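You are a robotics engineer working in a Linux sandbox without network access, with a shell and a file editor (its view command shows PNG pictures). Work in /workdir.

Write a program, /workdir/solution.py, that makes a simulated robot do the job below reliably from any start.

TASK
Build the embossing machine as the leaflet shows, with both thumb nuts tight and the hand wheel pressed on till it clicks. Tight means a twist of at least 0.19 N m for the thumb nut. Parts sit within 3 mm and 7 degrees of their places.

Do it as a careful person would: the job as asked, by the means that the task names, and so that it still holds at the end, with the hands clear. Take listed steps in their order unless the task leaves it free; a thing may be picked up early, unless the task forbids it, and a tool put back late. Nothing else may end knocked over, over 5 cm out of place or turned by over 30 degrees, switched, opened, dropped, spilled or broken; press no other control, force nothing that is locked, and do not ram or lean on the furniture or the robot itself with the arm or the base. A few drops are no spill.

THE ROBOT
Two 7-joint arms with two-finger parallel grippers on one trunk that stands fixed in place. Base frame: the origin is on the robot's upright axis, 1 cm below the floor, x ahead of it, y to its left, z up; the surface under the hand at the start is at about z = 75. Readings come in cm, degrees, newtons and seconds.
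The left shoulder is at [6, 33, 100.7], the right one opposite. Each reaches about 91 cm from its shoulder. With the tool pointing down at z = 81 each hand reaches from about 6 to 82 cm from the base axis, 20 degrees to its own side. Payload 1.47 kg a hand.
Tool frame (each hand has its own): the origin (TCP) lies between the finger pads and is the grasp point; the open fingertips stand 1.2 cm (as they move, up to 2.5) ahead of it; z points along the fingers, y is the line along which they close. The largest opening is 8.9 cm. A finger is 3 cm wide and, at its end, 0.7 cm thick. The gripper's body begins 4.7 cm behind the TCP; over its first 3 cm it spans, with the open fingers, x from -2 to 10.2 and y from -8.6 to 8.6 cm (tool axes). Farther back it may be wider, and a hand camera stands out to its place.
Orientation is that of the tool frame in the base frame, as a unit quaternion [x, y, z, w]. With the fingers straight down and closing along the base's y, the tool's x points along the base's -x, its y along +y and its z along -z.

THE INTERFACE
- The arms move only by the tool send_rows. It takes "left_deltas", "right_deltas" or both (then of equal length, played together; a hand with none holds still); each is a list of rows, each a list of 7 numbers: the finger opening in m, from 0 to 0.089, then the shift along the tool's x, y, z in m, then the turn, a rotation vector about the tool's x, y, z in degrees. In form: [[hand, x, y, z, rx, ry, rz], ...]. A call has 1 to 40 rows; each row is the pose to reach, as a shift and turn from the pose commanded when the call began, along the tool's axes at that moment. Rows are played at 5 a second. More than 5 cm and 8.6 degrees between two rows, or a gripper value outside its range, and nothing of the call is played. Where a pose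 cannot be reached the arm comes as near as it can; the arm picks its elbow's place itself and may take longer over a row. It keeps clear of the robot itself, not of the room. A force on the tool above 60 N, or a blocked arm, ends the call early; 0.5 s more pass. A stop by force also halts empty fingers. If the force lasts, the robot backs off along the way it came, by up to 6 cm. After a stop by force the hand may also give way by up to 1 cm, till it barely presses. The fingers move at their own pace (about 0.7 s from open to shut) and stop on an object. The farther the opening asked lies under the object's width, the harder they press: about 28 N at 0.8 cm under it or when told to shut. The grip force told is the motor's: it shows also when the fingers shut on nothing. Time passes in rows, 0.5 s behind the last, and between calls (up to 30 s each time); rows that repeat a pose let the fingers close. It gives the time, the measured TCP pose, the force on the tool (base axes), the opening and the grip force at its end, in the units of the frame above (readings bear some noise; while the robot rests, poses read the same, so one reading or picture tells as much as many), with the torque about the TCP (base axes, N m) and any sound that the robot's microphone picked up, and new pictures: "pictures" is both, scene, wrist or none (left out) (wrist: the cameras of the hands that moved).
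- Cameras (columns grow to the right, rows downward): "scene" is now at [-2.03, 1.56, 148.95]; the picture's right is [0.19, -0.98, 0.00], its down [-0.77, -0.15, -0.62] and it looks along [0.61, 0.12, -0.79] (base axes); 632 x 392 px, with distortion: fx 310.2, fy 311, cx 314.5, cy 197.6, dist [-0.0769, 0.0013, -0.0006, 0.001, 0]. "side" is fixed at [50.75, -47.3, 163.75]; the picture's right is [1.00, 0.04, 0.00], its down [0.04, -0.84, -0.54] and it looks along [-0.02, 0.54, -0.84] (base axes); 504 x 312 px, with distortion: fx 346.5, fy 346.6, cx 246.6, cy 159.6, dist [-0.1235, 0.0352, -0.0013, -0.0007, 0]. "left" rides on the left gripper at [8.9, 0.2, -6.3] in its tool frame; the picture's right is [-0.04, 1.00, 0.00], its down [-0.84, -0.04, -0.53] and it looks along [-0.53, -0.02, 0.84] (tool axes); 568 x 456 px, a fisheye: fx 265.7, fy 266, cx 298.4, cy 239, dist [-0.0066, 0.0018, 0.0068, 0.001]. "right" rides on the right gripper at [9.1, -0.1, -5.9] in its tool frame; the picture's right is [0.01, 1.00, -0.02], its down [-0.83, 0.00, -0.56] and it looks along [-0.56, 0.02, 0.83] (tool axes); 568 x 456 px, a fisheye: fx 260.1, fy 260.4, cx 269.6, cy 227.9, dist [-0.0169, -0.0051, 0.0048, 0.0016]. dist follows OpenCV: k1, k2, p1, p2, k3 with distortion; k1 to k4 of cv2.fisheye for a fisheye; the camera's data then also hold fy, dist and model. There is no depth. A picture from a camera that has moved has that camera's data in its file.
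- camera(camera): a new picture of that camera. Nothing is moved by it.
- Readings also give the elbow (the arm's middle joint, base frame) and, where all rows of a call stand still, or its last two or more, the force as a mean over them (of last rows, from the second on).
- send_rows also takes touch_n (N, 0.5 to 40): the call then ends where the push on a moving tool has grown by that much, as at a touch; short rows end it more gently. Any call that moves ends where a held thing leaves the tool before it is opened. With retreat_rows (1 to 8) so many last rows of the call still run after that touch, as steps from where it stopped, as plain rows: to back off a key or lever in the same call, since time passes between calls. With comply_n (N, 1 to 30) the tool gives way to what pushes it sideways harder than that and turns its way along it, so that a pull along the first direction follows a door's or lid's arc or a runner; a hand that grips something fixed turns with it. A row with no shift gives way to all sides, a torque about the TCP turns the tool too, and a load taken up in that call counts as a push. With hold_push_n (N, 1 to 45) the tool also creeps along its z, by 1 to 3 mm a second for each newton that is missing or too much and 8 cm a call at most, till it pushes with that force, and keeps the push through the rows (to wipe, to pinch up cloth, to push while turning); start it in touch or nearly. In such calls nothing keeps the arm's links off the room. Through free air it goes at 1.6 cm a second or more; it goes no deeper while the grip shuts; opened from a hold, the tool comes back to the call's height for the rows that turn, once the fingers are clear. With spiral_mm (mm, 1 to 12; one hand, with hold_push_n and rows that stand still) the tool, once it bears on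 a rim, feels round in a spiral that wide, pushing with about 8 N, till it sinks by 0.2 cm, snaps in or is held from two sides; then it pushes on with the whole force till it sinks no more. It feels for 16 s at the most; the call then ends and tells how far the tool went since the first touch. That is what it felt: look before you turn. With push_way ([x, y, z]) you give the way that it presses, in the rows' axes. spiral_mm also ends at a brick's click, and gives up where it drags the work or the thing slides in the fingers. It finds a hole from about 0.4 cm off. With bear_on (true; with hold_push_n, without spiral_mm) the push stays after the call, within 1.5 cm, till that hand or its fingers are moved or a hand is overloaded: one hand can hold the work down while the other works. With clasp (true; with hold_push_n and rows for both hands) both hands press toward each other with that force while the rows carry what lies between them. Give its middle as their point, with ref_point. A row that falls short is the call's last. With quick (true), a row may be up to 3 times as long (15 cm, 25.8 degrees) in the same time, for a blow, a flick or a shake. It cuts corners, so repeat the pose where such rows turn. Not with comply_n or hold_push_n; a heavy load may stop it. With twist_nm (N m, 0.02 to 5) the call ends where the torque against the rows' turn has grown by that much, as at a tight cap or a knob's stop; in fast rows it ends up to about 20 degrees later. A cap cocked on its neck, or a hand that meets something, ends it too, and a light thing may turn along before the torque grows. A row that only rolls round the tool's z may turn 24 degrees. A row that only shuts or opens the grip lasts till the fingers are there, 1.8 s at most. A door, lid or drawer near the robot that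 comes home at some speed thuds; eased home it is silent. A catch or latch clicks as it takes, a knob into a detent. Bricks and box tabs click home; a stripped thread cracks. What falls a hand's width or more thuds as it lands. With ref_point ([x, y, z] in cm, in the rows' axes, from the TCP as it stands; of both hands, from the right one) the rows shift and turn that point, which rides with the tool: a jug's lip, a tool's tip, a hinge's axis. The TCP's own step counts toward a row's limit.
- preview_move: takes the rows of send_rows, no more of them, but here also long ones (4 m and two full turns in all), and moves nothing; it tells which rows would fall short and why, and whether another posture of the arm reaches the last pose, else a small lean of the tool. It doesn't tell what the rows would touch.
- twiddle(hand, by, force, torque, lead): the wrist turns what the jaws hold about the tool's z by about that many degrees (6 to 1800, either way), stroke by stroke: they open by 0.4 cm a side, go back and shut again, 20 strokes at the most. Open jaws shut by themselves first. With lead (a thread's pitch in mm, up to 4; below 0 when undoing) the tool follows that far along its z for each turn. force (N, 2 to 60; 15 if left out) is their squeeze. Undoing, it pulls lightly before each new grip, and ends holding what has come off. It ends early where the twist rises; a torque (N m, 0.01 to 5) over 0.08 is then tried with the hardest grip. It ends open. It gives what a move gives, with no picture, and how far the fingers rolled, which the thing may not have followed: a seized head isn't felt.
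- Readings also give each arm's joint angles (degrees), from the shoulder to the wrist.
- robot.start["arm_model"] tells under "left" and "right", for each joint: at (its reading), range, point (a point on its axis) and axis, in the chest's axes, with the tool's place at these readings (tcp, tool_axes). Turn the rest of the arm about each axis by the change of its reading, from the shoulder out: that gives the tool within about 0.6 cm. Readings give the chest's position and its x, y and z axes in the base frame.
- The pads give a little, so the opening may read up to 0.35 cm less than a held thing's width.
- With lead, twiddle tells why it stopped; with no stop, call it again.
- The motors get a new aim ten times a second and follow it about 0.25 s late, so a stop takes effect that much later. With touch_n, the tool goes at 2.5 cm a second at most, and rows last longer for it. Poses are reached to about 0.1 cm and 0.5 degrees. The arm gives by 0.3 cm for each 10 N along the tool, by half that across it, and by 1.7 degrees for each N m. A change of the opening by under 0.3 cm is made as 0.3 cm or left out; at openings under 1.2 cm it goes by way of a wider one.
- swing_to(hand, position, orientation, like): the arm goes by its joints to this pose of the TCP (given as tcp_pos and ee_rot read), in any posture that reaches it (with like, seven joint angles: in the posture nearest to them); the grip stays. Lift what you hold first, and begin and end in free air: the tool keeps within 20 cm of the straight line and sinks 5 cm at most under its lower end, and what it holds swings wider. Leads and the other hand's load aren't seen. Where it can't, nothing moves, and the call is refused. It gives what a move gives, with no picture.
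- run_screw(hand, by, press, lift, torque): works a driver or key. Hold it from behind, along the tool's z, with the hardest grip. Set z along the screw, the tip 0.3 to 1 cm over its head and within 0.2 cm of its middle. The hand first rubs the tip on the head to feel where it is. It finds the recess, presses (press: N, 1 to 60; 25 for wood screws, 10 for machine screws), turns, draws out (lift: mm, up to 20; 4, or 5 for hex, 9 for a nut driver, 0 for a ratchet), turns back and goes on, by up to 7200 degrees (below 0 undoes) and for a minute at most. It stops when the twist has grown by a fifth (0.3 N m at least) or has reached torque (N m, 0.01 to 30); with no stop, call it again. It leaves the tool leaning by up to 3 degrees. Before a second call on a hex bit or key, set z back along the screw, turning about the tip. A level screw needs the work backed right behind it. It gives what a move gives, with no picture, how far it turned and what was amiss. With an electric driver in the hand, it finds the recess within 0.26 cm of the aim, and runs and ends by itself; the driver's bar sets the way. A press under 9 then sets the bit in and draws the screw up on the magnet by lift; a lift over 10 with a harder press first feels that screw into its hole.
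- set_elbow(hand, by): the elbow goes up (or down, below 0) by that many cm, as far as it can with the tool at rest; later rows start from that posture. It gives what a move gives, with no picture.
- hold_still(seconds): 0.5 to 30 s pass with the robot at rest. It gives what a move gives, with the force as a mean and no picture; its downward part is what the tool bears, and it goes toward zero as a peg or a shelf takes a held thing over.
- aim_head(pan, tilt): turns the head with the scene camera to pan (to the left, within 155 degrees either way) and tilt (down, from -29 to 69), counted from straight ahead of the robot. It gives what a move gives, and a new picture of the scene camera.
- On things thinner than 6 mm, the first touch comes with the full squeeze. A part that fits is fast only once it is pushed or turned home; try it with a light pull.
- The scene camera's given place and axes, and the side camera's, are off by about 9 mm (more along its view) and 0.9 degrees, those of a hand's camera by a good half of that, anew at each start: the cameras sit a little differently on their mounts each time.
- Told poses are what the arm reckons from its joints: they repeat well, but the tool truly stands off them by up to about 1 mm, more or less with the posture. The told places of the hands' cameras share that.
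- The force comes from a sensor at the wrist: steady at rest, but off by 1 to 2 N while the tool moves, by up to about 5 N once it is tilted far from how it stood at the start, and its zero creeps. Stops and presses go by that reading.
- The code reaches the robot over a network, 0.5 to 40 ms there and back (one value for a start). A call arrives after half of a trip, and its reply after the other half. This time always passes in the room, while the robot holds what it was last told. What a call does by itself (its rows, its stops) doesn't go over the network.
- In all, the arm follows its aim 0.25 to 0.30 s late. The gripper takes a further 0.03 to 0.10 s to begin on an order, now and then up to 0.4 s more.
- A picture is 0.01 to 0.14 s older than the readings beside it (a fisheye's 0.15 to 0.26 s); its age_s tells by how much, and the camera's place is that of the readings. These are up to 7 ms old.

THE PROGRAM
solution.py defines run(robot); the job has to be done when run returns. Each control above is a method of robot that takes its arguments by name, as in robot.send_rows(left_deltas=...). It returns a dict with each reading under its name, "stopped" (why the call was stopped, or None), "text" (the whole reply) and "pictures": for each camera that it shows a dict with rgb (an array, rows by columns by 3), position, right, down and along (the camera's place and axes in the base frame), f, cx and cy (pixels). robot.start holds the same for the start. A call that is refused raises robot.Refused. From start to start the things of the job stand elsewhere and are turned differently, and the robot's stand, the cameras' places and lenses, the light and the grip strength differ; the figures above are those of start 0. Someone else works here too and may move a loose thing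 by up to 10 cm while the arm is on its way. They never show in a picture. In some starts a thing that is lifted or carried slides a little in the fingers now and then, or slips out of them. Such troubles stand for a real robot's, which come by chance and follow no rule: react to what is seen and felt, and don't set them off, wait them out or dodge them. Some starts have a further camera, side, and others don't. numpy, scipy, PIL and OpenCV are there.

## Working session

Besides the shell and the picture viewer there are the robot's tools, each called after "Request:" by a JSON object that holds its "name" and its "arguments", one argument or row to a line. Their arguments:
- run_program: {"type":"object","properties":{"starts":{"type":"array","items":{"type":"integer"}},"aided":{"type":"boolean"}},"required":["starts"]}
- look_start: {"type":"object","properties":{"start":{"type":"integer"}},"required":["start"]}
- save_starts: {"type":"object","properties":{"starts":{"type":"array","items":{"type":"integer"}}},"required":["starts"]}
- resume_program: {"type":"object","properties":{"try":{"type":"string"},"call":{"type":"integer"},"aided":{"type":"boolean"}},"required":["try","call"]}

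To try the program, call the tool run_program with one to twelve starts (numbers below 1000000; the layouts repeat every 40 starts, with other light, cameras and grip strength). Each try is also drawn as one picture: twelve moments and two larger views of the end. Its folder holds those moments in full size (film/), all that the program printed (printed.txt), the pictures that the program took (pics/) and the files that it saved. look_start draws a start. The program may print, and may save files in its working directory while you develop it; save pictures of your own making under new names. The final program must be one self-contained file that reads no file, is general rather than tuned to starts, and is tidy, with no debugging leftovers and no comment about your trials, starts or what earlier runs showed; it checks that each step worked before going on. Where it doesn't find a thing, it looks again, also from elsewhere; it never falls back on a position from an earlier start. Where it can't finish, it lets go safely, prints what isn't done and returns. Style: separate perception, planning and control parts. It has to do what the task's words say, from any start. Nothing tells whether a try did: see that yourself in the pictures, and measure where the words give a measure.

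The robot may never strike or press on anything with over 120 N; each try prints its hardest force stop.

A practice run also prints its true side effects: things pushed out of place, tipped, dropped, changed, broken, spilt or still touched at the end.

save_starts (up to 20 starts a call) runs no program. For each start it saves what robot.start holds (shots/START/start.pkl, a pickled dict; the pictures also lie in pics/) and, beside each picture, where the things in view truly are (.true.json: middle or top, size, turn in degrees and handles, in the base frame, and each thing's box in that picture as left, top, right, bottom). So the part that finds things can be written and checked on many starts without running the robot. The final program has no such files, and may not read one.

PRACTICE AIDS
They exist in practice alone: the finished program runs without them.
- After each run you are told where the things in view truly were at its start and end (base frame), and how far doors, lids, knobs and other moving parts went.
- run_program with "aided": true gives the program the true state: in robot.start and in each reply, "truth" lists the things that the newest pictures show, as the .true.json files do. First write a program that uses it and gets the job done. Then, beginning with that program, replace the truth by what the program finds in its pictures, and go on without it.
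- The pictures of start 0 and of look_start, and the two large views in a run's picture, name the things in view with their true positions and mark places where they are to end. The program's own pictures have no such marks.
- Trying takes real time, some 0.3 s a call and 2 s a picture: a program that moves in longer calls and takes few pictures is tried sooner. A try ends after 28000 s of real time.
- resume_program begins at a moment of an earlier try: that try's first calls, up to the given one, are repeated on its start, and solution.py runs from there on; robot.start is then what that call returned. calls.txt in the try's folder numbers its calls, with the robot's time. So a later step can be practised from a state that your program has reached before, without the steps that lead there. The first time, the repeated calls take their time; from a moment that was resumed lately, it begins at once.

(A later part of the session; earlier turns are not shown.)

```bash
cd /workdir && cat src/i_job.py
```

```text
# =====================================================================================================
# Control: taking parts and putting them down
# =====================================================================================================

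TOUCH, PUSH, PULL = 4.0, 6.0, 12.0


class Handler:
    """Takes loose parts, puts them down, and slides the frame."""

    def __init__(self, bench):
        self.bench, self.world = bench, bench.world
        self.planner = Planner(self.world, {side: arm.reach for side, arm in bench.arms.items()})
        self.taken_from = None

    def sight_frame(self, views):
        """Fits the frame to the views anew. Returns whether they show it near its known place."""
        frame, support = refit_frame(self.world, views, self.world.frame.pose)
        note('frame', round(support, 2), to_step(inv(self.world.frame.pose) @ frame.pose), off_truth(frame))
        if support > FRAME_SEEN:
            self.world.frame = frame
        return support > FRAME_SEEN

    def find_frame(self, arm):
        world = self.world
        frame, support = find_moved_frame(world, self.bench.views_of(arm, world.frame.middle, (24, 24), 25, 14.0))
        note('frame wide', round(support, 2), to_step(inv(world.frame.pose) @ frame.pose), off_truth(frame))
        if support < 0.8 * FRAME_SEEN:
            raise Trouble("the frame is not to be seen")
        world.frame = frame

    def sight(self, arm, part, views):
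        """The part as the views show it. One that is no longer there is looked for later."""
        world = self.world
        if part is world.frame:
            if not self.sight_frame(views):
                self.find_frame(arm)
            if gap(part.pose, world.frame.pose)[0] > 1:
                raise Trouble("the frame has been moved")
            return world.frame
        world.loose.remove(part)
        seen, merit = refit_part(part, views, world)
        latest = best_fit([seen], views[-1:], LEVEL, (2,), world.things())[1]
        note('sight', part.kind, round(merit, 2), round(latest, 2), to_step(inv(part.pose) @ seen.pose), off_truth(seen))
        if merit < 0.8 * PART_SEEN or latest < 0.3 * PART_SEEN:
            self.bench.lose(part.kind, part.middle)
            raise Trouble(f"the {part.kind} is not where it was")
        world.loose.append(seen)
        return seen

    def inspect(self, arm, part):
        """The part seen from close by, and the views of it."""
        views = self.bench.views_of(arm, part.middle, [14 + part.radius] * 2, 25)
        return self.sight(arm, part, views), views

    def close_on(self, arm, part, plan, views):
        """Brings the open fingers round the part and shuts them. Returns the part as last seen."""
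        tool = part.pose @ plan.grasp.hold
        arm.grip = plan.opening
        self.bench.go(arm, [backed_off(tool, part), tool])
        part = self.sight(arm, part, views + [arm.look()])
        tool = part.pose @ plan.grasp.hold
        if gap(arm.pose, backed_off(tool, part))[0] > 2:
            self.bench.go(arm, [backed_off(tool, part), tool])
        idle = arm.force
        for pace in (0.4, 0.15):
            if not arm.follow([backed_off(tool, part), tool @ shift(z=-0.3)], pace=pace, touch_n=TOUCH, rest=2)["stopped"]:
                arm.move(tool, pace=0.15, touch_n=TOUCH, rest=2)
            if gap(arm.pose, tool)[0] < 0.3 or norm(arm.force - idle) > TOUCH / 2:
                break
        self.world.failed_grips.append(tool)
        if gap(arm.pose, tool)[0] > 0.3:
            arm.move(backed_off(arm.pose, part), pace=1.0)
            raise Trouble(f"the fingers met something on their way to the {part.kind}")
        if not arm.shut_on(plan.grasp.width):
            self.let_go(arm, part, plan.opening)
            raise Trouble(f"the fingers missed the {part.kind}")
        self.world.failed_grips.pop()
        return part

    def pick(self, part, plan, views):
        arm = self.bench.arms[plan.side]
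        part = self.close_on(arm, part, plan, views)
        self.world.loose.remove(part)
        self.taken_from = part.middle
        arm.load, arm.load_width = part.at(inv(plan.grasp.hold)), arm.opening
        way = [pose @ inv(part.pose) @ arm.pose for pose in way_out(part)]
        start, stopped = arm.pose, arm.follow(way, pace=0.5, touch_n=PULL, rest=1)["stopped"]
        self.check_hold(arm)
        if stopped:
            arm.move(start, pace=0.3, touch_n=PULL, rest=1)
            self.world.loose.append(arm.held)
            self.let_go(arm, part, plan.opening)
            raise Trouble(f"the {part.kind} is caught")
        return arm

    def holds(self, arm):
        """Whether the hand still has a load. One that it has lost is looked for later."""
        if arm.load and arm.opening < arm.load_width - 0.4:
            self.bench.lose(arm.load.kind, arm.pose[:3, 3], self.taken_from)
            arm.load = None
        return arm.load is not None

    def check_hold(self, arm):
        if not self.holds(arm):
            raise Trouble("the part slipped out of the fingers")

    def sight_load(self, arm):
        """Sees how the part sits in the fingers. Returns the view, and whether it shows the part."""
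        self.check_hold(arm)
        view = arm.look()
        load, support = refit_load(arm.load, [view], self.world.things())
        note('load', round(support, 2), to_step(inv(arm.load.pose) @ load.pose), off_truth(load.at(arm.pose @ load.pose)))
        if support > LOAD_SEEN:
            arm.load = load
            view.riders[-1] = arm.held
        return view, support > LOAD_SEEN

    def let_go(self, arm, part, opening=None):
        arm.set_grip(opening or arm.opening + 0.8)
        arm.load = None
        arm.move(backed_off(arm.pose, part), pace=0.7, rest=1)

    def put_down(self, arm, goal):
        tool = goal @ inv(arm.load.pose)
        self.bench.go(arm, [shift(z=2.0) @ tool, tool])
        self.sight_load(arm)
        if gap(tool, goal @ inv(arm.load.pose))[1] < 15:
            tool = goal @ inv(arm.load.pose)
        arm.follow([shift(z=1.0) @ tool, shift(z=-0.8) @ tool], pace=0.15, touch_n=TOUCH)
        part = laid_flat(arm.held, arm.load.at(goal).probes[:, 2].min())
        self.world.loose.append(part)
        self.let_go(arm, part)

    def free_hands(self):
        """Puts down what the hands still hold: on a free spot, or else on what is right below."""
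        for arm in self.bench.arms.values():
            if self.holds(arm):
                goal = self.planner.aside(arm.side, arm.held, inv(arm.load.pose), arm.load_width)
                if goal is not None:
                    self.put_down(arm, goal)
                else:
                    arm.move(shift(z=self.world.table - arm.pose[2, 3]) @ arm.pose, pace=0.3, touch_n=TOUCH)
                    self.world.loose.append(arm.held)
                    self.let_go(arm, arm.held)

    def fetch(self, seat):
        """Takes a part for the seat in a grasp in which it can go in. Returns the arm, and the part's place."""
        bench, planner = self.bench, self.planner
        for _ in range(5):
            bench.search(seat.kind)
            plans = [(part, planner.to_seat(part, seat, 5)) for part in self.world.loose if part.kind == seat.kind]
            part, plan = min(plans, key=lambda pair: pair[1].cost if pair[1] else 100 + tilt(pair[0].pose) - 50 * planner.can_take(pair[0]))
            part, views = self.inspect(bench.arms[plan.side] if plan else bench.nearest_arm(part.middle), part)
            if plan := planner.to_seat(part, seat):
                return self.pick(part, plan, views), seat.poses[plan.goal]
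            move = None
            if planner.can_take(part):
                move = planner.to_better_place(part, seat)
            elif other := planner.in_the_way(part):
                shunned, (part, views) = part.middle, self.inspect(bench.nearest_arm(other.middle), other)
                move = planner.to_spots(part, planner.free_spots(part, shunned))
            if not move:
                break
            self.put_down(self.pick(part, move[0], views), move[1])
        raise Trouble(f"there is no way to take the {seat.name} to its place")

    def slide_frame(self, goal):
        world, plan = self.world, self.planner.frame_slide(goal)
        if plan:
            arm = self.bench.arms[plan.side]
            frame = self.close_on(arm, world.frame, plan, [])
            hold = inv(frame.pose) @ arm.pose
            relief = shift(z=0.1 * (norm(hold[:2, 3]) < 3))
            arm.follow([relief @ between(frame.pose, goal, share) @ hold for share in np.linspace(0, 1, 11)] + [goal @ hold],
                       pace=0.6, spin=2.5, rest=2)
            reached = arm.pose @ inv(hold)
            world.frame = frame.at(shift(*reached[:2, 3], world.table) @ turn("z", heading(reached)))
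            self.let_go(arm, frame, plan.opening)
            if not self.sight_frame(self.bench.views_of(arm, world.frame.middle, [20], 30)):
                self.find_frame(arm)


# =====================================================================================================
# Control: fitting the parts
# =====================================================================================================

# Twists of a nut, in N m: when it meets the bridge, when it is safely over the 0.19 asked for, and the one aimed at.
SNUG, TIGHT, WELL_TIGHT = 0.12, 0.23, 0.32
HOLD_DOWN, HARDEST_PRESS = (9.0, 12.0, 15.0), 50.0
LIKELY, SURELY = 0.25, 0.4
IN_SEAT, ON_STUD = 0.45, 1.2


def nudges(kind):
    """The shifts and the turn by which a part is tried aside, the likeliest first. A platform's place is least sure."""
    steps = grid(0.48, 0.12, (0, -1.5, 1.5))[::-1]
    weights = (1.0, 0.55, 0.09) if kind == "platform" else (1.0, 1.05, 1.0)
    return steps[np.argsort(norm(steps * weights, axis=1), kind="stable")[:21]]


class Builder(Handler):
    """Fits the parts, one after the other."""

    def __init__(self, bench):
        super().__init__(bench)
        self.open_seats = leaflet_seats(self.world.scale)
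        self.tried_place, self.felt, self.cramped = None, False, False

    def station_frame(self, seat):
        """Slides the frame to where the arms reach the seat; up to the last nut one place serves for all."""
        count = max(1, sum(other.kind not in ("platform", "wheel") for other in self.open_seats))
        due, later = self.open_seats[:count], self.open_seats[count:]
        if seat.kind in ("long roller", "wheel") or self.planner.station_cost(self.world.frame.pose[None], [seat])[0] > 2.0:
            goal = self.planner.station(due, later)
            if goal is not None:
                self.slide_frame(goal)

    def tool_for(self, arm, place, offset=(0, 0, 0)):
        """The tool's pose that brings its load to a place in the frame."""
        return self.world.frame.pose @ shift(*offset) @ place @ inv(arm.load.pose)

    def shortfall(self, arm, place):
        """Where the held part is against its place, in the frame's axes."""
        return (inv(self.world.frame.pose) @ arm.held.pose)[:3, 3] - place[:3, 3]

    def line_up(self, arm, seat, place):
        """Carries the part to the start of its way in, and corrects its pose by the hand's camera."""
        views, known, searched = [], self.world.frame, False
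        for looks in range(8):
            hover, home = self.tool_for(arm, place, seat.way[0]), self.tool_for(arm, place)
            if self.planner.room(home, arm.load_width, self.world.things()) < -0.1:
                raise Trouble("the part has shifted too far in the fingers")
            distance, angle = gap(arm.pose, hover)
            if distance > 7 or angle > 25 or not looks:
                self.bench.go(arm, [shift(z=2.5 if arm.reach.slack(shift(z=2.5) @ hover) > 1 else 0.5) @ hover, hover, home])
            else:
                arm.move(hover, pace=1.0, rest=2)
                if distance < 0.1 + 0.03 * looks and angle < 1.2 + 0.2 * looks:
                    return
            view, load_seen = self.sight_load(arm)
            if looks and not load_seen:
                raise Trouble("the part is not seen in the fingers")
            # A platform hides most of the frame, so what was seen of it before counts as well.
            views = (views[-1:] if seat.kind == "platform" else []) + [view]
            if not self.sight_frame(views) and not searched:
                views, searched = [], True
                self.find_frame(arm)
            if seat.kind == "platform" and np.less(gap(known.pose, self.world.frame.pose), (0.4, 2.5)).all():
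                self.world.frame = known.at(between(known.pose, self.world.frame.pose, 0.5))
        raise Trouble("the part can't be lined up")

    def lower(self, arm, seat, place):
        """Lowers the part until it bears; where it catches on the way, tries again a little aside."""
        way = np.vstack([seat.way, (0, 0, -0.5)])
        height, leeway = way[0, 2], self.world.scale * (1.0 if seat.kind == "nut" else 0.33)
        for x, y, yaw in nudges(seat.kind):
            if x or y or yaw:
                arm.move(shift(z=0.4) @ arm.pose, pace=0.3, rest=1)
                height = self.shortfall(arm, place)[2]
            here = [np.interp(-height, -way[:, 2], column) for column in way.T]
            offsets = np.vstack([here, way[way[:, 2] < height]]) + (x, y, 0)
            start, *onward = (self.tool_for(arm, place @ turn("z", yaw), offset) for offset in offsets)
            arm.move(start, pace=0.2, rest=2)
            arm.follow(onward, pace=0.18, touch_n=PUSH, rest=1)
            note('lower', f'({x:g}, {y:g}' + (f', {yaw:g})' if yaw else ')'), self.shortfall(arm, place))
            self.check_hold(arm)
            if self.shortfall(arm, place)[2] < leeway:
                return True
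        self.withdraw(arm, seat, place)
        return False

    def withdraw(self, arm, seat, place):
        """Draws a part that did not go in straight back."""
        outward = np.eye(3)[seat.way[0].argmax()]
        distance = (seat.way[0] - self.shortfall(arm, place)) @ outward
        if arm.move(shift(*self.world.frame.pose[:3, :3] @ outward * distance) @ arm.pose, pace=0.4, touch_n=PULL, rest=1)["stopped"]:
            self.check_hold(arm)
            self.let_go(arm, arm.held)
            raise Trouble(f"the {seat.name} does not come out again")

    # ----- the thumb nuts

    def past_handle(self, arm):
        """How far, within half a turn, the fingers at the nut have rolled past the bridge's handle."""
        x, y = self.world.frame.pose[:2, :2] @ (STUD - HANDLE)
        return (np.degrees(np.arctan2(y, x)) - heading(arm.pose) - 90) % 180

    def grip_nut(self, arm, flats, latest):
        """Winds the wrist back above the nut and grips two flats, with the fingers at most so far past the handle.

        Returns what the twist read before the fingers shut.
        """
        nut = self.world.fitted[-1]
        width, yaw = NUT_WIDTH * nut.scale, heading(arm.pose) + wrap(flats - heading(arm.pose), NUT_FLAT)
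        above = shift(*nut.pose[:3, 3]) @ shift(z=1.02 + finger_tip(width) + 1.7) @ turn("z", yaw + 180) @ TOOL_DOWN
        arm.grip = width + 0.7
        arm.move(above, pace=0.9, rest=1)
        backs = arm.roll_left(-1) // NUT_FLAT * NUT_FLAT - NUT_FLAT * np.arange(4)
        back = next(back for back in backs if 42 <= (self.past_handle(arm) - back) % 180 <= latest)
        arm.roll(-back, 22)
        above, idle = above @ turn("z", -back), arm.twist
        arm.follow([above, shift(z=-1.7) @ above], pace=0.4, touch_n=TOUCH, rest=2)
        idle = (idle + arm.twist) / 2
        if above[2, 3] - arm.pose[2, 3] < 1.4 or not arm.shut_on(width):
            raise Trouble("the fingers missed the nut")
        return idle

    @staticmethod
    def leave_nut(arm):
        arm.set_grip(arm.opening + 0.35)
        arm.move(shift(z=1.7) @ arm.pose, pace=0.9, rest=1)

    def follow_frame(self, arm):
        """Sees from above the nut whether the frame has turned along with it."""
        if not self.sight_frame(views := [arm.look()]):
            frame, support = find_moved_frame(self.world, views)
            if support > FRAME_SEEN:
                self.world.frame = frame

    def run_down(self, arm, flats):
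        """Turns the nut stroke by stroke until a light twist stops the wrist."""
        for _ in range(70 if self.cramped else 25):
            self.grip_nut(arm, flats, 88 if self.cramped else 138)
            start, past = arm.pose, self.past_handle(arm)
            ends = [end for end in range(135, 450, NUT_FLAT) if end % 180 and end - past < arm.roll_left(1)]
            reply = arm.roll(ends[0 if self.cramped else -1] - past, 18, hold_push_n=3.0, twist_nm=SNUG)
            stopped = "torque" in (reply["stopped"] or "") and start[2, 3] - arm.pose[2, 3] < 0.6
            note('stroke', round(past), round(self.past_handle(arm)), to_step(inv(start) @ arm.pose)[:3], arm.joints[[2, 6]], arm.opening, arm.force, stopped)
            self.leave_nut(arm)
            if stopped:
                return
        raise Trouble("the nut does not come down")

    def twist_on(self, arm, push):
        """Turns the nut on in small steps while the twist grows, pressing down so that the frame does not turn along.

        Returns the greatest twist that two steps in a row have shown.
        """
        idle = self.grip_nut(arm, heading(arm.pose), 88)
        height, twists, held = arm.pose[2, 3], [0.0], [0.0]
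        while self.past_handle(arm) < 132 and max(held) < WELL_TIGHT and (max(held) < SNUG or len(held) - np.argmax(held) < 6):
            arm.roll(2.5, 2.5, wait=0 if twists[1:] else 4, hold_push_n=push)
            if height - arm.pose[2, 3] > 0.6:
                break
            twists.append(arm.twist - idle)
            held.append(np.mean(twists[-2:]))
        note('twist', push, round(idle, 2), np.array(twists[1:]), round(self.past_handle(arm)), round(height - arm.pose[2, 3], 2), arm.opening)
        self.leave_nut(arm)
        self.follow_frame(arm)
        return max(held)

    def turn_down(self, arm):
        """Runs the nut down and tightens it.

        If it then proves loose, the fingers had met the bridge's handle, and from then on they keep beside it.
        """
        flats = heading(self.world.fitted[-1].pose)
        for _ in range(3):
            self.run_down(arm, flats)
            self.follow_frame(arm)
            twist = 0.0
            for push, enough in zip(HOLD_DOWN, np.linspace(WELL_TIGHT, TIGHT, len(HOLD_DOWN))):
                twist = max(twist, self.twist_on(arm, push))
                if twist >= enough:
                    print(f"The nut is tightened to {twist:.2f} N m.")
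                    return
                if twist < SNUG:
                    self.cramped = True
                    break
            flats = heading(arm.pose)
        raise Trouble("the nut does not tighten")

    def fasten(self, seat):
        """Screws down the nut that sits on its stud."""
        world, nut = self.world, self.world.fitted[-1]
        tools = [shift(z=5.5) @ nut.pose @ turn("z", yaw) @ TOOL_DOWN for yaw in range(0, 360, NUT_FLAT)]

        def effort(arm, tool):
            return arm.reach.posture([tool, shift(z=-2.0) @ tool])[1] + np.dot(gap(arm.pose, tool), (0.05, 0.01))

        arm, tool = min(itertools.product(self.bench.arms.values(), tools), key=lambda pair: effort(*pair))
        arm.grip = opening = NUT_WIDTH * nut.scale + 0.7
        self.bench.go(arm, [tool, shift(z=-2.0) @ tool])
        try:
            self.turn_down(arm)
        finally:
            arm.set_grip(opening)
            arm.move(shift(z=tool[2, 3] + 1.0 - arm.pose[2, 3]) @ arm.pose, pace=0.7, rest=1)
        self.tried_place = shift(*seat.poses[0][:3, 3]) @ turn("z", heading(arm.pose) - heading(world.frame.pose))

    # ----- the hand wheel

    def slide_on(self, arm, seat, place):
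        """Slides the wheel onto its shaft as far as its catch."""
        for y, z, _ in nudges(seat.kind):
            depth = min(self.shortfall(arm, place)[0] + 0.4, seat.way[0, 0])
            arm.move(self.tool_for(arm, place, (depth, y, z)), pace=0.2, rest=2)
            arm.move(self.tool_for(arm, place, (-0.6, y, z)), pace=0.1, touch_n=PUSH, rest=1)
            note('slide on', f'({y:g}, {z:g})', self.shortfall(arm, place))
            self.check_hold(arm)
            if self.shortfall(arm, place)[0] < 0.8:
                return True
        return False

    def squeeze(self, arm, brace):
        """Presses both hands toward each other along the shaft until the wheel clicks, and eases off again."""
        def step(distance):
            link.call("send_rows", **{
                f"{hand.side}_deltas": hand.rows([shift(*sense * share * distance * along) @ hand.pose for share in (0.5, 1, 1, 1)])
                for hand, sense in ((arm, -1), (brace, 1))})

        link, along, steps = self.bench.link, self.world.frame.pose[:3, 0], 0
        idle = arm.force @ along
        while not link.clicked and steps < 25 and arm.force @ along - idle < HARDEST_PRESS:
            step(0.1)
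            steps += 1
            note('squeeze', arm.force @ self.world.frame.pose[:3, :3], carry(inv(self.world.frame.pose), [arm.held.pose[:3, 3], brace.pose[:3, 3]]).ravel(), link.reply.get("heard"))
        for _ in range(steps):
            if arm.force @ along - idle > 2.0:
                step(-0.1)
        return link.clicked

    def press_on(self, arm, seat, place):
        """Presses the wheel onto the lower roller's shaft, while the other hand backs the shaft's far end."""
        bench, brace, scale = self.bench, self.bench.other(arm), self.world.scale
        clear, close = (self.world.frame.pose @ bracing(scale, distance) for distance in (1.5, 0.15))
        brace.grip = SHUT
        bench.parked.discard(brace)
        bench.travel(brace, [clear, close])
        brace.move(close, pace=0.15, touch_n=3.0, rest=1)
        bench.link.clicked = False
        clicked = self.slide_on(arm, seat, place) and self.squeeze(arm, brace)
        brace.move(clear @ inv(close) @ brace.pose, pace=0.5)
        if not clicked:
            self.withdraw(arm, seat, place)
        return clicked

    # ----- one step of the leaflet

    def insert(self, arm, seat, place):
        if seat.kind == "wheel":
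            return self.press_on(arm, seat, place)
        return self.lower(arm, seat, place)

    def fit(self, seat):
        """Brings a part into its seat and lets go of it."""
        self.station_frame(seat)
        arm, place = self.fetch(seat)
        self.tried_place, self.felt = place, False
        for _ in range(2):
            self.line_up(arm, seat, place)
            checkpoint(self, seat.name + ' hover', arm.side, place)
            if self.insert(arm, seat, place):
                self.felt = True
                self.let_go(arm, arm.held)
                return
        raise Trouble(f"the {seat.name} does not go in")

    def sits(self, seat, leeway):
        """Looks whether a part sits in the seat, and takes note of it. One that was felt to go in may show less clearly."""
        bench, world = self.bench, self.world
        world.built.pop(seat.name, None)
        part = Body(seat.kind, self.tried_place, world.scale)
        target, way_in = carry(world.frame.pose, part.middle), np.diag(seat.way[0])[seat.way[0].argmax()]
        arm = min(bench.arms.values(), key=lambda hand: norm(hand.pose[:3, 3] - target))
        views = [arm.look()] if self.felt and norm(arm.pose[:3, 3] - target) < 10 else []
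        for thorough in ((False, True) if views else (True,)):
            if thorough:
                views += bench.views_of(arm, target, [14 + part.radius] * 2, 30)
            if not self.sight_frame(views) and thorough:
                self.find_frame(arm)
            due = part.at(world.frame.pose @ part.pose)
            seen, merit = find_seated(due, world.frame.pose[:3, :3] @ way_in, views, [world.frame] + world.fitted)
            note('sits', round(merit, 2), (seen.middle - due.middle) @ world.frame.pose[:3, :3], to_step(inv(due.pose) @ seen.pose)[3:], off_truth(due))
            if merit > (LIKELY if self.felt else SURELY):
                world.loose = [other for other in world.loose if not overlap(seen, other)]
                off = inv(due.pose) @ seen.pose
                if norm(seen.middle - due.middle) < leeway and tilt(off) < (8 if part.radius < 3 else 5):
                    world.built[seat.name] = part.at(part.pose @ turn("z", heading(off) if seat.kind == "nut" else 0))
                    return True
                if thorough:
                    world.loose.append(seen)
        if self.felt:
            bench.lose(seat.kind, target)
        return False

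    def complete(self, seat):
        """Does one step of the leaflet, going on from wherever an earlier attempt ended."""
        checkpoint(self, seat.name)
        self.free_hands()
        leeway = ON_STUD if seat.kind == "nut" else IN_SEAT
        unpressed = seat.kind == "wheel" and not self.felt
        if self.tried_place is None or not self.sits(seat, 0.0 if unpressed else leeway):
            self.fit(seat)
            if not self.sits(seat, leeway):
                raise Trouble("the part is not seen in its seat")
        if seat.kind == "nut":
            self.fasten(seat)
            if not self.sits(seat, IN_SEAT):
                raise Trouble("the nut is not seen down on the bridge")

    def draw_back(self):
        """Slides the machine away from the table's edge, if it stands too near it."""
        goal = self.planner.station([], [])
        if goal is not None:
            self.slide_frame(goal)

    def build(self):
        persist = self.bench.link.persist
        while self.open_seats and persist(self.open_seats[0].name, lambda: self.complete(self.open_seats[0]), 12):
            self.open_seats, self.tried_place = self.open_seats[1:], None
        persist("letting go", self.free_hands, 3)
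        checkpoint(self, 'built')
        persist("drawing the machine back", self.draw_back, 2)


def run(robot):
    bench, undone = Bench(robot), leaflet_seats(1.0)
    if bench.link.persist("looking at the table", bench.survey, 3):
        builder = Builder(bench)
        builder.build()
        undone = builder.open_seats
    for arm in bench.arms.values():
        bench.link.persist("clearing the hands", lambda: bench.park(arm), 3)
    print("Not done: " + ", ".join(seat.name for seat in undone) if undone else "The machine is built.")
```

Request:
{"name": "run_program", "arguments": {
  "starts": [0,22,7,31,32,33,34,35,36,37],
  "aided": true
}}

```text
start 0: the program ran to its end; ended at 1257 s after 596 calls; force stops 0; side effects: none; picture: runs/032_start0/film.png
truly, at the start (base frame, cm): long roller middle [42.2, 40.1, 77.6], turned 3.0 degrees; short roller middle [48.6, 41.1, 77.6], turned 3.0 degrees; top bridge middle [58.4, 42.2, 77.6], turned -129.0 degrees; bearing block middle [50.4, -4.0, 76.5], turned 172.0 degrees; bearing block middle [46.9, -12.7, 76.5], turned 24.0 degrees; bearing block middle [55.3, -19.9, 76.5], turned -116.0 degrees; bearing block middle [46.0, -18.9, 76.5], turned 107.0 degrees; feed platform middle [62.5, -10.6, 77.5], turned 122.0 degrees; feed platform middle [62.5, -22.6, 77.5], turned -104.0 degrees; thumb nut middle [50.6, -13.7, 76.3], turned -143.0 degrees; thumb nut middle [50.3, -23.6, 76.3], turned -153.0 degrees; hand wheel middle [54.0, -9.0, 78.8], turned 77.0 degrees; roller board middle [49.8, 40.9, 76.1], turned -87.0 degrees; embosser frame middle [62.7, 18.7, 80.8], turned -130.0 degrees; fittings board middle [56.1, -15.1, 77.5], turned -103.0 degrees
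truly, at the end (base frame, cm): long roller middle [50.0, 13.0, 79.5], turned 143.0 degrees; short roller middle [50.5, 13.5, 82.4], turned 143.0 degrees; top bridge middle [50.3, 13.3, 86.2], turned 53.0 degrees; bearing block middle [47.2, 9.3, 83.9], turned -127.0 degrees; bearing block middle [53.3, 17.3, 81.0], turned 52.0 degrees; bearing block middle [47.2, 9.3, 81.0], turned -127.0 degrees; bearing block middle [53.4, 17.4, 83.9], turned 53.0 degrees; feed platform middle [46.0, 16.6, 78.7], turned -127.0 degrees; feed platform middle [54.6, 10.1, 78.7], turned -127.0 degrees; thumb nut middle [52.2, 18.6, 86.3], turned 63.0 degrees; thumb nut middle [48.3, 8.0, 86.3], turned 128.0 degrees; hand wheel middle [45.1, 6.5, 79.5], turned -37.0 degrees; roller board middle [49.8, 40.9, 76.1], turned -87.0 degrees
The nut is tightened to 0.42 N m.
The nut is tightened to 0.44 N m.
The machine is built.

start 22: the program ran to its end; ended at 1710 s after 838 calls; force stops 0; side effects: none; picture: runs/032_start22/film.png
truly, at the start (base frame, cm): long roller middle [57.7, 30.0, 75.9], turned -7.0 degrees; short roller middle [63.8, 30.0, 75.9], turned -7.0 degrees; top bridge middle [72.0, 26.4, 75.8], turned 78.0 degrees; bearing block middle [53.4, -25.0, 74.3], turned 179.0 degrees; bearing block middle [58.2, -15.6, 74.8], turned -22.0 degrees; bearing block middle [58.7, -25.3, 74.8], turned -116.0 degrees; bearing block middle [66.8, -32.3, 74.8], turned 53.0 degrees; feed platform middle [72.2, -18.6, 75.8], turned -123.0 degrees; feed platform middle [72.1, -30.3, 75.8], turned 115.0 degrees; thumb nut middle [64.9, -28.4, 74.6], turned -107.0 degrees; thumb nut middle [56.2, -32.1, 74.6], turned 134.0 degrees; hand wheel middle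 [63.8, -19.2, 77.0], turned 82.0 degrees; embosser frame middle [69.3, 9.5, 78.8], turned -108.0 degrees; fittings board middle [66.6, -24.7, 75.8], turned -96.0 degrees; roller board middle [64.8, 29.6, 74.4], turned -97.0 degrees
truly, at the end (base frame, cm): long roller middle [58.9, 3.1, 77.6], turned -20.0 degrees; short roller middle [59.2, 3.7, 80.4], turned -19.0 degrees; top bridge middle [59.0, 3.5, 83.9], turned -110.0 degrees; feed platform middle [63.9, 1.9, 76.9], turned 70.0 degrees; feed platform middle [54.3, 5.2, 76.9], turned 71.0 degrees; thumb nut middle [58.9, -1.8, 84.0], turned 32.0 degrees; thumb nut middle [59.3, 8.8, 84.0], turned 114.0 degrees; hand wheel middle [56.4, -4.1, 77.6], turned -19.0 degrees
lower bearing block at the gear end: the right arm did not arrive: stopped in row 5 (right hand): the held thing left the tool; the commanded pose is now the measured one
upper bearing block at the gear end: the block is not where it was
upper bearing block at the gear end: the fingers met something on their way to the block
upper bearing block at the wheel end: the right arm did not arrive: stopped in row 13 (right hand): the held thing left the tool; the commanded pose is now the measured one
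The nut is tightened to 0.31 N m.
The nut is tightened to 0.31 N m.
The machine is built.

start 7: the program ran to its end; ended at 1293 s after 662 calls; force stops 0; side effects: none; picture: runs/032_start7/film.png
truly, at the start (base frame, cm): long roller middle [50.3, 41.3, 75.6], turned -30.0 degrees; short roller middle [56.1, 38.8, 75.6], turned -30.0 degrees; top bridge middle [58.1, 30.0, 75.1], turned 55.0 degrees; bearing block middle [48.8, -6.1, 74.0], turned -21.0 degrees; bearing block middle [58.6, -7.9, 74.5], turned 78.0 degrees; bearing block middle [52.9, -22.1, 74.5], turned -88.0 degrees; bearing block middle [58.0, -15.8, 74.5], turned 96.0 degrees; feed platform middle [62.8, -11.1, 75.5], turned -56.0 degrees; feed platform middle [69.1, -23.4, 75.2], turned 64.0 degrees; thumb nut middle [60.5, -21.6, 74.3], turned -18.0 degrees; thumb nut middle [56.7, -25.5, 74.3], turned 58.0 degrees; hand wheel middle [53.1, -12.1, 76.7], turned 109.0 degrees; embosser frame middle [54.4, 13.7, 78.6], turned -118.0 degrees; roller board middle [56.9, 38.0, 74.1], turned -120.0 degrees; fittings board middle [58.0, -16.0, 75.5], turned -71.0 degrees
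truly, at the end (base frame, cm): long roller middle [52.5, 11.6, 77.4], turned -28.0 degrees; short roller middle [52.8, 12.3, 80.2], turned -28.0 degrees; top bridge middle [52.6, 11.9, 83.8], turned -118.0 degrees; bearing block middle [55.0, 16.3, 78.8], turned 62.0 degrees; bearing block middle [50.5, 7.9, 81.6], turned -118.0 degrees; bearing block middle [55.0, 16.3, 81.6], turned 64.0 degrees; bearing block middle [50.5, 7.9, 78.8], turned -118.0 degrees; feed platform middle [57.2, 9.5, 76.6], turned 62.0 degrees; feed platform middle [48.1, 14.4, 76.6], turned 62.0 degrees; thumb nut middle [53.7, 17.3, 83.9], turned 62.0 degrees; thumb nut middle [51.7, 6.7, 83.9], turned 134.0 degrees; hand wheel middle [48.9, 4.7, 77.4], turned 152.0 degrees
The nut is tightened to 0.36 N m.
The nut is tightened to 0.33 N m.
The machine is built.

start 31: the program ran to its end; ended at 1394 s after 725 calls; force stops 0; side effects: none; picture: runs/032_start31/film.png
truly, at the start (base frame, cm): long roller middle [64.9, 22.2, 77.5], turned -5.0 degrees; short roller middle [71.2, 22.4, 77.5], turned -5.0 degrees; top bridge middle [79.0, 19.2, 77.5], turned -99.0 degrees; bearing block middle [60.2, -28.9, 76.5], turned 76.0 degrees; bearing block middle [47.2, -20.6, 75.9], turned -124.0 degrees; bearing block middle [49.3, -39.9, 76.5], turned 38.0 degrees; bearing block middle [57.1, -39.5, 76.5], turned -35.0 degrees; feed platform middle [65.1, -29.2, 77.4], turned 80.0 degrees; feed platform middle [66.3, -40.4, 77.2], turned -75.0 degrees; thumb nut middle [51.9, -33.9, 76.2], turned 108.0 degrees; thumb nut middle [52.5, -37.9, 76.2], turned -74.0 degrees; hand wheel middle [55.3, -27.0, 78.7], turned 86.0 degrees; embosser frame middle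 [63.4, -1.7, 80.6], turned -73.0 degrees; fittings board middle [58.3, -32.5, 77.4], turned -94.0 degrees; roller board middle [72.3, 22.0, 76.0], turned -95.0 degrees
truly, at the end (base frame, cm): long roller middle [60.2, -5.2, 79.3], turned 15.0 degrees; short roller middle [60.0, -4.5, 82.2], turned 15.0 degrees; top bridge middle [60.1, -4.9, 85.8], turned -74.0 degrees; bearing block middle [61.3, -9.4, 83.6], turned -75.0 degrees; bearing block middle [61.3, -9.4, 80.8], turned -74.0 degrees; bearing block middle [58.8, -0.1, 80.8], turned 106.0 degrees; bearing block middle [58.8, -0.1, 83.6], turned 105.0 degrees; feed platform middle [65.1, -3.5, 78.6], turned 105.0 degrees; feed platform middle [55.0, -6.2, 78.6], turned -75.0 degrees; thumb nut middle [57.1, -0.3, 85.9], turned 117.0 degrees; thumb nut middle [63.0, -9.4, 85.9], turned -60.0 degrees; hand wheel middle [62.2, -12.8, 79.3], turned -165.0 degrees
thumb nut at the gear end: the fingers missed the nut
thumb nut at the gear end: the nut is not where it was
The nut is tightened to 0.36 N m.
The nut is tightened to 0.32 N m.
The machine is built.

start 32: the program ran to its end; ended at 1318 s after 616 calls; force stops 0; side effects: none; picture: runs/032_start32/film.png
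truly, at the start (base frame, cm): long roller middle [50.3, 27.4, 77.2], turned 176.0 degrees; short roller middle [57.4, 27.7, 77.2], turned 176.0 degrees; top bridge middle [64.1, 28.2, 77.2], turned -104.0 degrees; bearing block middle [61.4, -28.4, 76.0], turned -167.0 degrees; bearing block middle [51.3, -21.5, 76.0], turned 92.0 degrees; bearing block middle [57.8, -31.0, 76.0], turned 126.0 degrees; bearing block middle [50.5, -38.2, 76.0], turned 150.0 degrees; feed platform middle [67.6, -26.1, 77.1], turned -75.0 degrees; feed platform middle [72.2, -36.3, 77.1], turned 121.0 degrees; thumb nut middle [61.1, -36.9, 75.8], turned 171.0 degrees; thumb nut middle [51.0, -34.3, 75.8], turned -13.0 degrees; hand wheel middle [58.2, -23.8, 78.5], turned 85.0 degrees; embosser frame middle [66.2, 0.0, 80.7], turned -35.0 degrees; roller board middle [58.3, 27.3, 75.6], turned -94.0 degrees; fittings board middle [61.4, -30.1, 77.1], turned -95.0 degrees
truly, at the end (base frame, cm): long roller middle [55.6, -0.2, 79.3], turned 62.0 degrees; short roller middle [54.9, 0.2, 82.5], turned -118.0 degrees; top bridge middle [55.3, 0.0, 86.6], turned -28.0 degrees; bearing block middle [50.3, 2.6, 84.1], turned 152.0 degrees; bearing block middle [50.2, 2.6, 80.9], turned 152.0 degrees; bearing block middle [60.0, -2.5, 80.9], turned -28.0 degrees; bearing block middle [59.9, -2.4, 84.1], turned -28.0 degrees; feed platform middle [52.5, -5.1, 78.4], turned 152.0 degrees; feed platform middle [57.9, 5.2, 78.4], turned 152.0 degrees; thumb nut middle [61.2, -1.1, 86.7], turned 99.0 degrees; thumb nut middle [49.2, 1.1, 86.7], turned 86.0 degrees; hand wheel middle [63.5, -4.3, 79.3], turned -136.0 degrees
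The nut is tightened to 0.33 N m.
The nut is tightened to 0.33 N m.
The machine is built.

start 33: the program ran to its end; ended at 1163 s after 556 calls; force stops 0; side effects: none; picture: runs/032_start33/film.png
truly, at the start (base frame, cm): long roller middle [56.4, 26.3, 77.2], turned 170.0 degrees; short roller middle [63.2, 25.8, 77.2], turned 170.0 degrees; top bridge middle [69.5, 25.9, 77.2], turned 74.0 degrees; bearing block middle [56.6, -24.5, 76.1], turned -106.0 degrees; bearing block middle [47.8, -12.8, 76.1], turned -148.0 degrees; bearing block middle [48.7, -30.1, 76.1], turned 23.0 degrees; bearing block middle [44.9, -30.9, 76.1], turned 106.0 degrees; feed platform middle [63.7, -21.6, 77.1], turned -88.0 degrees; feed platform middle [59.8, -32.3, 77.1], turned 62.0 degrees; thumb nut middle [48.9, -24.2, 75.8], turned -144.0 degrees; thumb nut middle [53.1, -29.7, 75.8], turned 120.0 degrees; hand wheel middle [52.6, -18.6, 78.5], turned 76.0 degrees; fittings board middle [54.7, -25.0, 77.1], turned -104.0 degrees; embosser frame middle [59.4, -0.2, 80.6], turned -113.0 degrees; roller board middle [64.1, 25.4, 75.6], turned -100.0 degrees
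truly, at the end (base frame, cm): long roller middle [58.7, 1.4, 79.2], turned 155.0 degrees; short roller middle [59.0, 2.1, 82.3], turned 155.0 degrees; top bridge middle [58.9, 1.8, 86.2], turned -115.0 degrees; bearing block middle [56.7, -2.9, 80.7], turned -115.0 degrees; bearing block middle [61.2, 6.7, 80.7], turned 65.0 degrees; bearing block middle [56.7, -3.0, 83.8], turned -115.0 degrees; bearing block middle [61.1, 6.7, 83.8], turned 65.0 degrees; feed platform middle [53.8, 4.2, 78.4], turned 65.0 degrees; feed platform middle [63.9, -0.6, 78.4], turned 65.0 degrees; thumb nut middle [58.1, -4.0, 86.3], turned 160.0 degrees; thumb nut middle [59.7, 7.7, 86.3], turned 57.0 degrees; hand wheel middle [55.1, -6.3, 79.2], turned 154.0 degrees
upper bearing block at the wheel end: the block is not where it was
The nut is tightened to 0.33 N m.
The nut is tightened to 0.33 N m.
The machine is built.

start 34: the program ran to its end; ended at 1329 s after 682 calls; force stops 0; side effects: none; picture: runs/032_start34/film.png
truly, at the start (base frame, cm): long roller middle [62.3, 23.2, 77.3], turned -12.0 degrees; short roller middle [68.6, 22.5, 77.3], turned -12.0 degrees; top bridge middle [78.1, 19.3, 77.3], turned -105.0 degrees; bearing block middle [55.2, -25.8, 76.3], turned 13.0 degrees; bearing block middle [57.3, -29.8, 76.3], turned 104.0 degrees; bearing block middle [61.2, -43.6, 76.3], turned -133.0 degrees; bearing block middle [67.6, -34.4, 76.3], turned -44.0 degrees; feed platform middle [71.5, -26.2, 77.3], turned 34.0 degrees; feed platform middle [75.1, -36.4, 77.3], turned 155.0 degrees; thumb nut middle [62.4, -37.8, 76.0], turned 137.0 degrees; thumb nut middle [67.1, -42.6, 76.0], turned -88.0 degrees; hand wheel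 middle [62.5, -29.0, 78.5], turned 104.0 degrees; fittings board middle [67.1, -33.4, 77.3], turned -76.0 degrees; embosser frame middle [72.4, -3.3, 80.5], turned -65.0 degrees; roller board middle [69.6, 22.1, 75.8], turned -102.0 degrees
truly, at the end (base frame, cm): long roller middle [61.2, -8.7, 79.2], turned 20.0 degrees; short roller middle [61.0, -8.0, 82.1], turned 20.0 degrees; top bridge middle [61.2, -8.3, 85.8], turned -70.0 degrees; bearing block middle [62.7, -12.8, 80.6], turned -70.0 degrees; bearing block middle [62.8, -12.8, 83.5], turned -70.0 degrees; bearing block middle [59.3, -3.6, 80.6], turned 110.0 degrees; bearing block middle [59.4, -3.5, 83.5], turned 110.0 degrees; feed platform middle [66.0, -6.5, 78.4], turned -69.0 degrees; feed platform middle [56.2, -10.1, 78.4], turned 110.0 degrees; thumb nut middle [57.7, -3.9, 85.9], turned 141.0 degrees; thumb nut middle [64.4, -12.6, 85.9], turned -48.0 degrees; hand wheel middle [63.9, -16.1, 79.2], turned -160.0 degrees
The nut is tightened to 0.34 N m.
The nut is tightened to 0.34 N m.
The machine is built.

start 35: the program ran to its end; ended at 1425 s after 680 calls; force stops 0; side effects: none; picture: runs/032_start35/film.png
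truly, at the start (base frame, cm): long roller middle [55.0, 41.0, 76.7], turned -172.0 degrees; short roller middle [61.7, 42.7, 76.7], turned -172.0 degrees; top bridge middle [69.2, 45.7, 76.7], turned -83.0 degrees; bearing block middle [71.5, -7.7, 75.5], turned -23.0 degrees; bearing block middle [56.6, -6.6, 75.5], turned -59.0 degrees; bearing block middle [66.2, -15.4, 75.5], turned -140.0 degrees; bearing block middle [62.6, -15.6, 75.5], turned -178.0 degrees; feed platform middle [73.3, 0.4, 76.3], turned 71.0 degrees; feed platform middle [75.4, -16.0, 76.6], turned 114.0 degrees; thumb nut middle [60.1, -10.8, 75.3], turned -74.0 degrees; thumb nut middle [69.7, -18.0, 75.3], turned 71.0 degrees; hand wheel middle [64.1, -5.0, 78.0], turned 94.0 degrees; embosser frame middle [62.7, 16.7, 80.1], turned -70.0 degrees; roller board middle [62.7, 42.5, 75.1], turned -82.0 degrees; fittings board middle [68.2, -10.6, 76.6], turned -86.0 degrees
truly, at the end (base frame, cm): long roller middle [57.5, 14.3, 78.7], turned 148.0 degrees; short roller middle [58.0, 14.9, 81.8], turned 148.0 degrees; top bridge middle [57.8, 14.6, 85.9], turned 58.0 degrees; bearing block middle [54.9, 10.1, 80.3], turned -122.0 degrees; bearing block middle [60.6, 19.2, 80.3], turned 58.0 degrees; bearing block middle [60.6, 19.2, 83.4], turned 58.0 degrees; bearing block middle [55.0, 10.2, 83.4], turned -122.0 degrees; feed platform middle [62.6, 11.6, 77.9], turned -122.0 degrees; feed platform middle [52.9, 17.7, 77.9], turned 58.0 degrees; thumb nut middle [56.2, 8.8, 86.0], turned -23.0 degrees; thumb nut middle [59.2, 20.4, 86.0], turned -18.0 degrees; hand wheel middle [52.9, 6.9, 78.7], turned -26.0 degrees
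thumb nut at the gear end: the nut is not where it was
The nut is tightened to 0.39 N m.
The nut is tightened to 0.36 N m.
The machine is built.

start 36: the program ran to its end; ended at 1452 s after 691 calls; force stops 0; side effects: none; picture: runs/032_start36/film.png
truly, at the start (base frame, cm): long roller middle [56.6, 34.5, 77.7], turned 11.0 degrees; short roller middle [63.3, 36.6, 77.7], turned -169.0 degrees; top bridge middle [71.8, 38.0, 77.7], turned -90.0 degrees; bearing block middle [67.7, -13.3, 76.6], turned 175.0 degrees; bearing block middle [59.1, -14.6, 76.6], turned -106.0 degrees; bearing block middle [68.8, -17.0, 76.6], turned 36.0 degrees; bearing block middle [61.2, -21.1, 76.6], turned -131.0 degrees; feed platform middle [71.8, -6.1, 77.6], turned 170.0 degrees; feed platform middle [75.7, -19.2, 77.6], turned 21.0 degrees; thumb nut middle [64.3, -17.1, 76.3], turned 124.0 degrees; thumb nut middle [68.0, -22.0, 76.3], turned -3.0 degrees; hand wheel middle [63.0, -11.0, 78.9], turned 112.0 degrees; embosser frame middle [65.8, 12.9, 81.0], turned -110.0 degrees; fittings board middle [68.5, -14.9, 77.6], turned -68.0 degrees; roller board middle [64.2, 36.5, 76.1], turned -79.0 degrees
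truly, at the end (base frame, cm): long roller middle [59.1, 10.3, 79.6], turned -43.0 degrees; short roller middle [59.6, 10.9, 82.7], turned 136.0 degrees; top bridge middle [59.5, 10.5, 86.6], turned 47.0 degrees; bearing block middle [55.9, 7.0, 81.2], turned -132.0 degrees; bearing block middle [63.1, 14.5, 84.2], turned 46.0 degrees; bearing block middle [55.9, 6.9, 84.2], turned -134.0 degrees; bearing block middle [63.1, 14.4, 81.2], turned 48.0 degrees; feed platform middle [63.5, 6.8, 78.8], turned -133.0 degrees; feed platform middle [55.4, 14.4, 78.8], turned 46.0 degrees; thumb nut middle [56.9, 5.4, 86.7], turned 56.0 degrees; thumb nut middle [62.0, 15.9, 86.7], turned 150.0 degrees; hand wheel middle [53.4, 4.2, 79.6], turned 136.0 degrees
The nut is tightened to 0.34 N m.
The nut is tightened to 0.33 N m.
The machine is built.

start 37: the program ran to its end; ended at 1313 s after 674 calls; force stops 0; side effects: none; picture: runs/032_start37/film.png
truly, at the start (base frame, cm): long roller middle [57.1, 23.0, 76.8], turned 163.0 degrees; short roller middle [63.6, 21.8, 76.8], turned 163.0 degrees; top bridge middle [71.0, 13.2, 76.5], turned 1.0 degrees; bearing block middle [57.8, -23.0, 75.7], turned 104.0 degrees; bearing block middle [55.7, -25.9, 75.7], turned 67.0 degrees; bearing block middle [62.2, -37.0, 75.7], turned 124.0 degrees; bearing block middle [52.3, -38.5, 75.7], turned -167.0 degrees; feed platform middle [72.4, -25.6, 76.5], turned -139.0 degrees; feed platform middle [72.2, -39.9, 76.5], turned -50.0 degrees; thumb nut middle [60.5, -32.6, 75.5], turned 32.0 degrees; thumb nut middle [58.1, -37.7, 75.5], turned 42.0 degrees; hand wheel middle [62.3, -27.3, 78.0], turned 67.0 degrees; fittings board middle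 [63.4, -33.8, 76.7], turned -113.0 degrees; roller board middle [64.3, 21.3, 75.3], turned -107.0 degrees; embosser frame middle [62.8, -6.2, 80.1], turned -87.0 degrees
truly, at the end (base frame, cm): long roller middle [59.3, -7.0, 78.8], turned -179.0 degrees; short roller middle [59.3, -6.2, 81.7], turned -179.0 degrees; top bridge middle [59.3, -6.6, 85.6], turned -89.0 degrees; bearing block middle [59.4, -11.6, 83.2], turned -89.0 degrees; bearing block middle [59.2, -1.3, 83.2], turned 91.0 degrees; bearing block middle [59.4, -11.6, 80.2], turned -90.0 degrees; bearing block middle [59.2, -1.3, 80.2], turned 91.0 degrees; feed platform middle [53.8, -6.7, 78.0], turned -89.0 degrees; feed platform middle [64.8, -6.4, 78.0], turned 91.0 degrees; thumb nut middle [57.4, -1.1, 85.7], turned -112.0 degrees; thumb nut middle [61.1, -12.0, 85.7], turned -66.0 degrees; hand wheel middle [59.5, -15.2, 78.8], turned -179.0 degrees
The nut is tightened to 0.32 N m.
The nut is tightened to 0.33 N m.
The machine is built.
```

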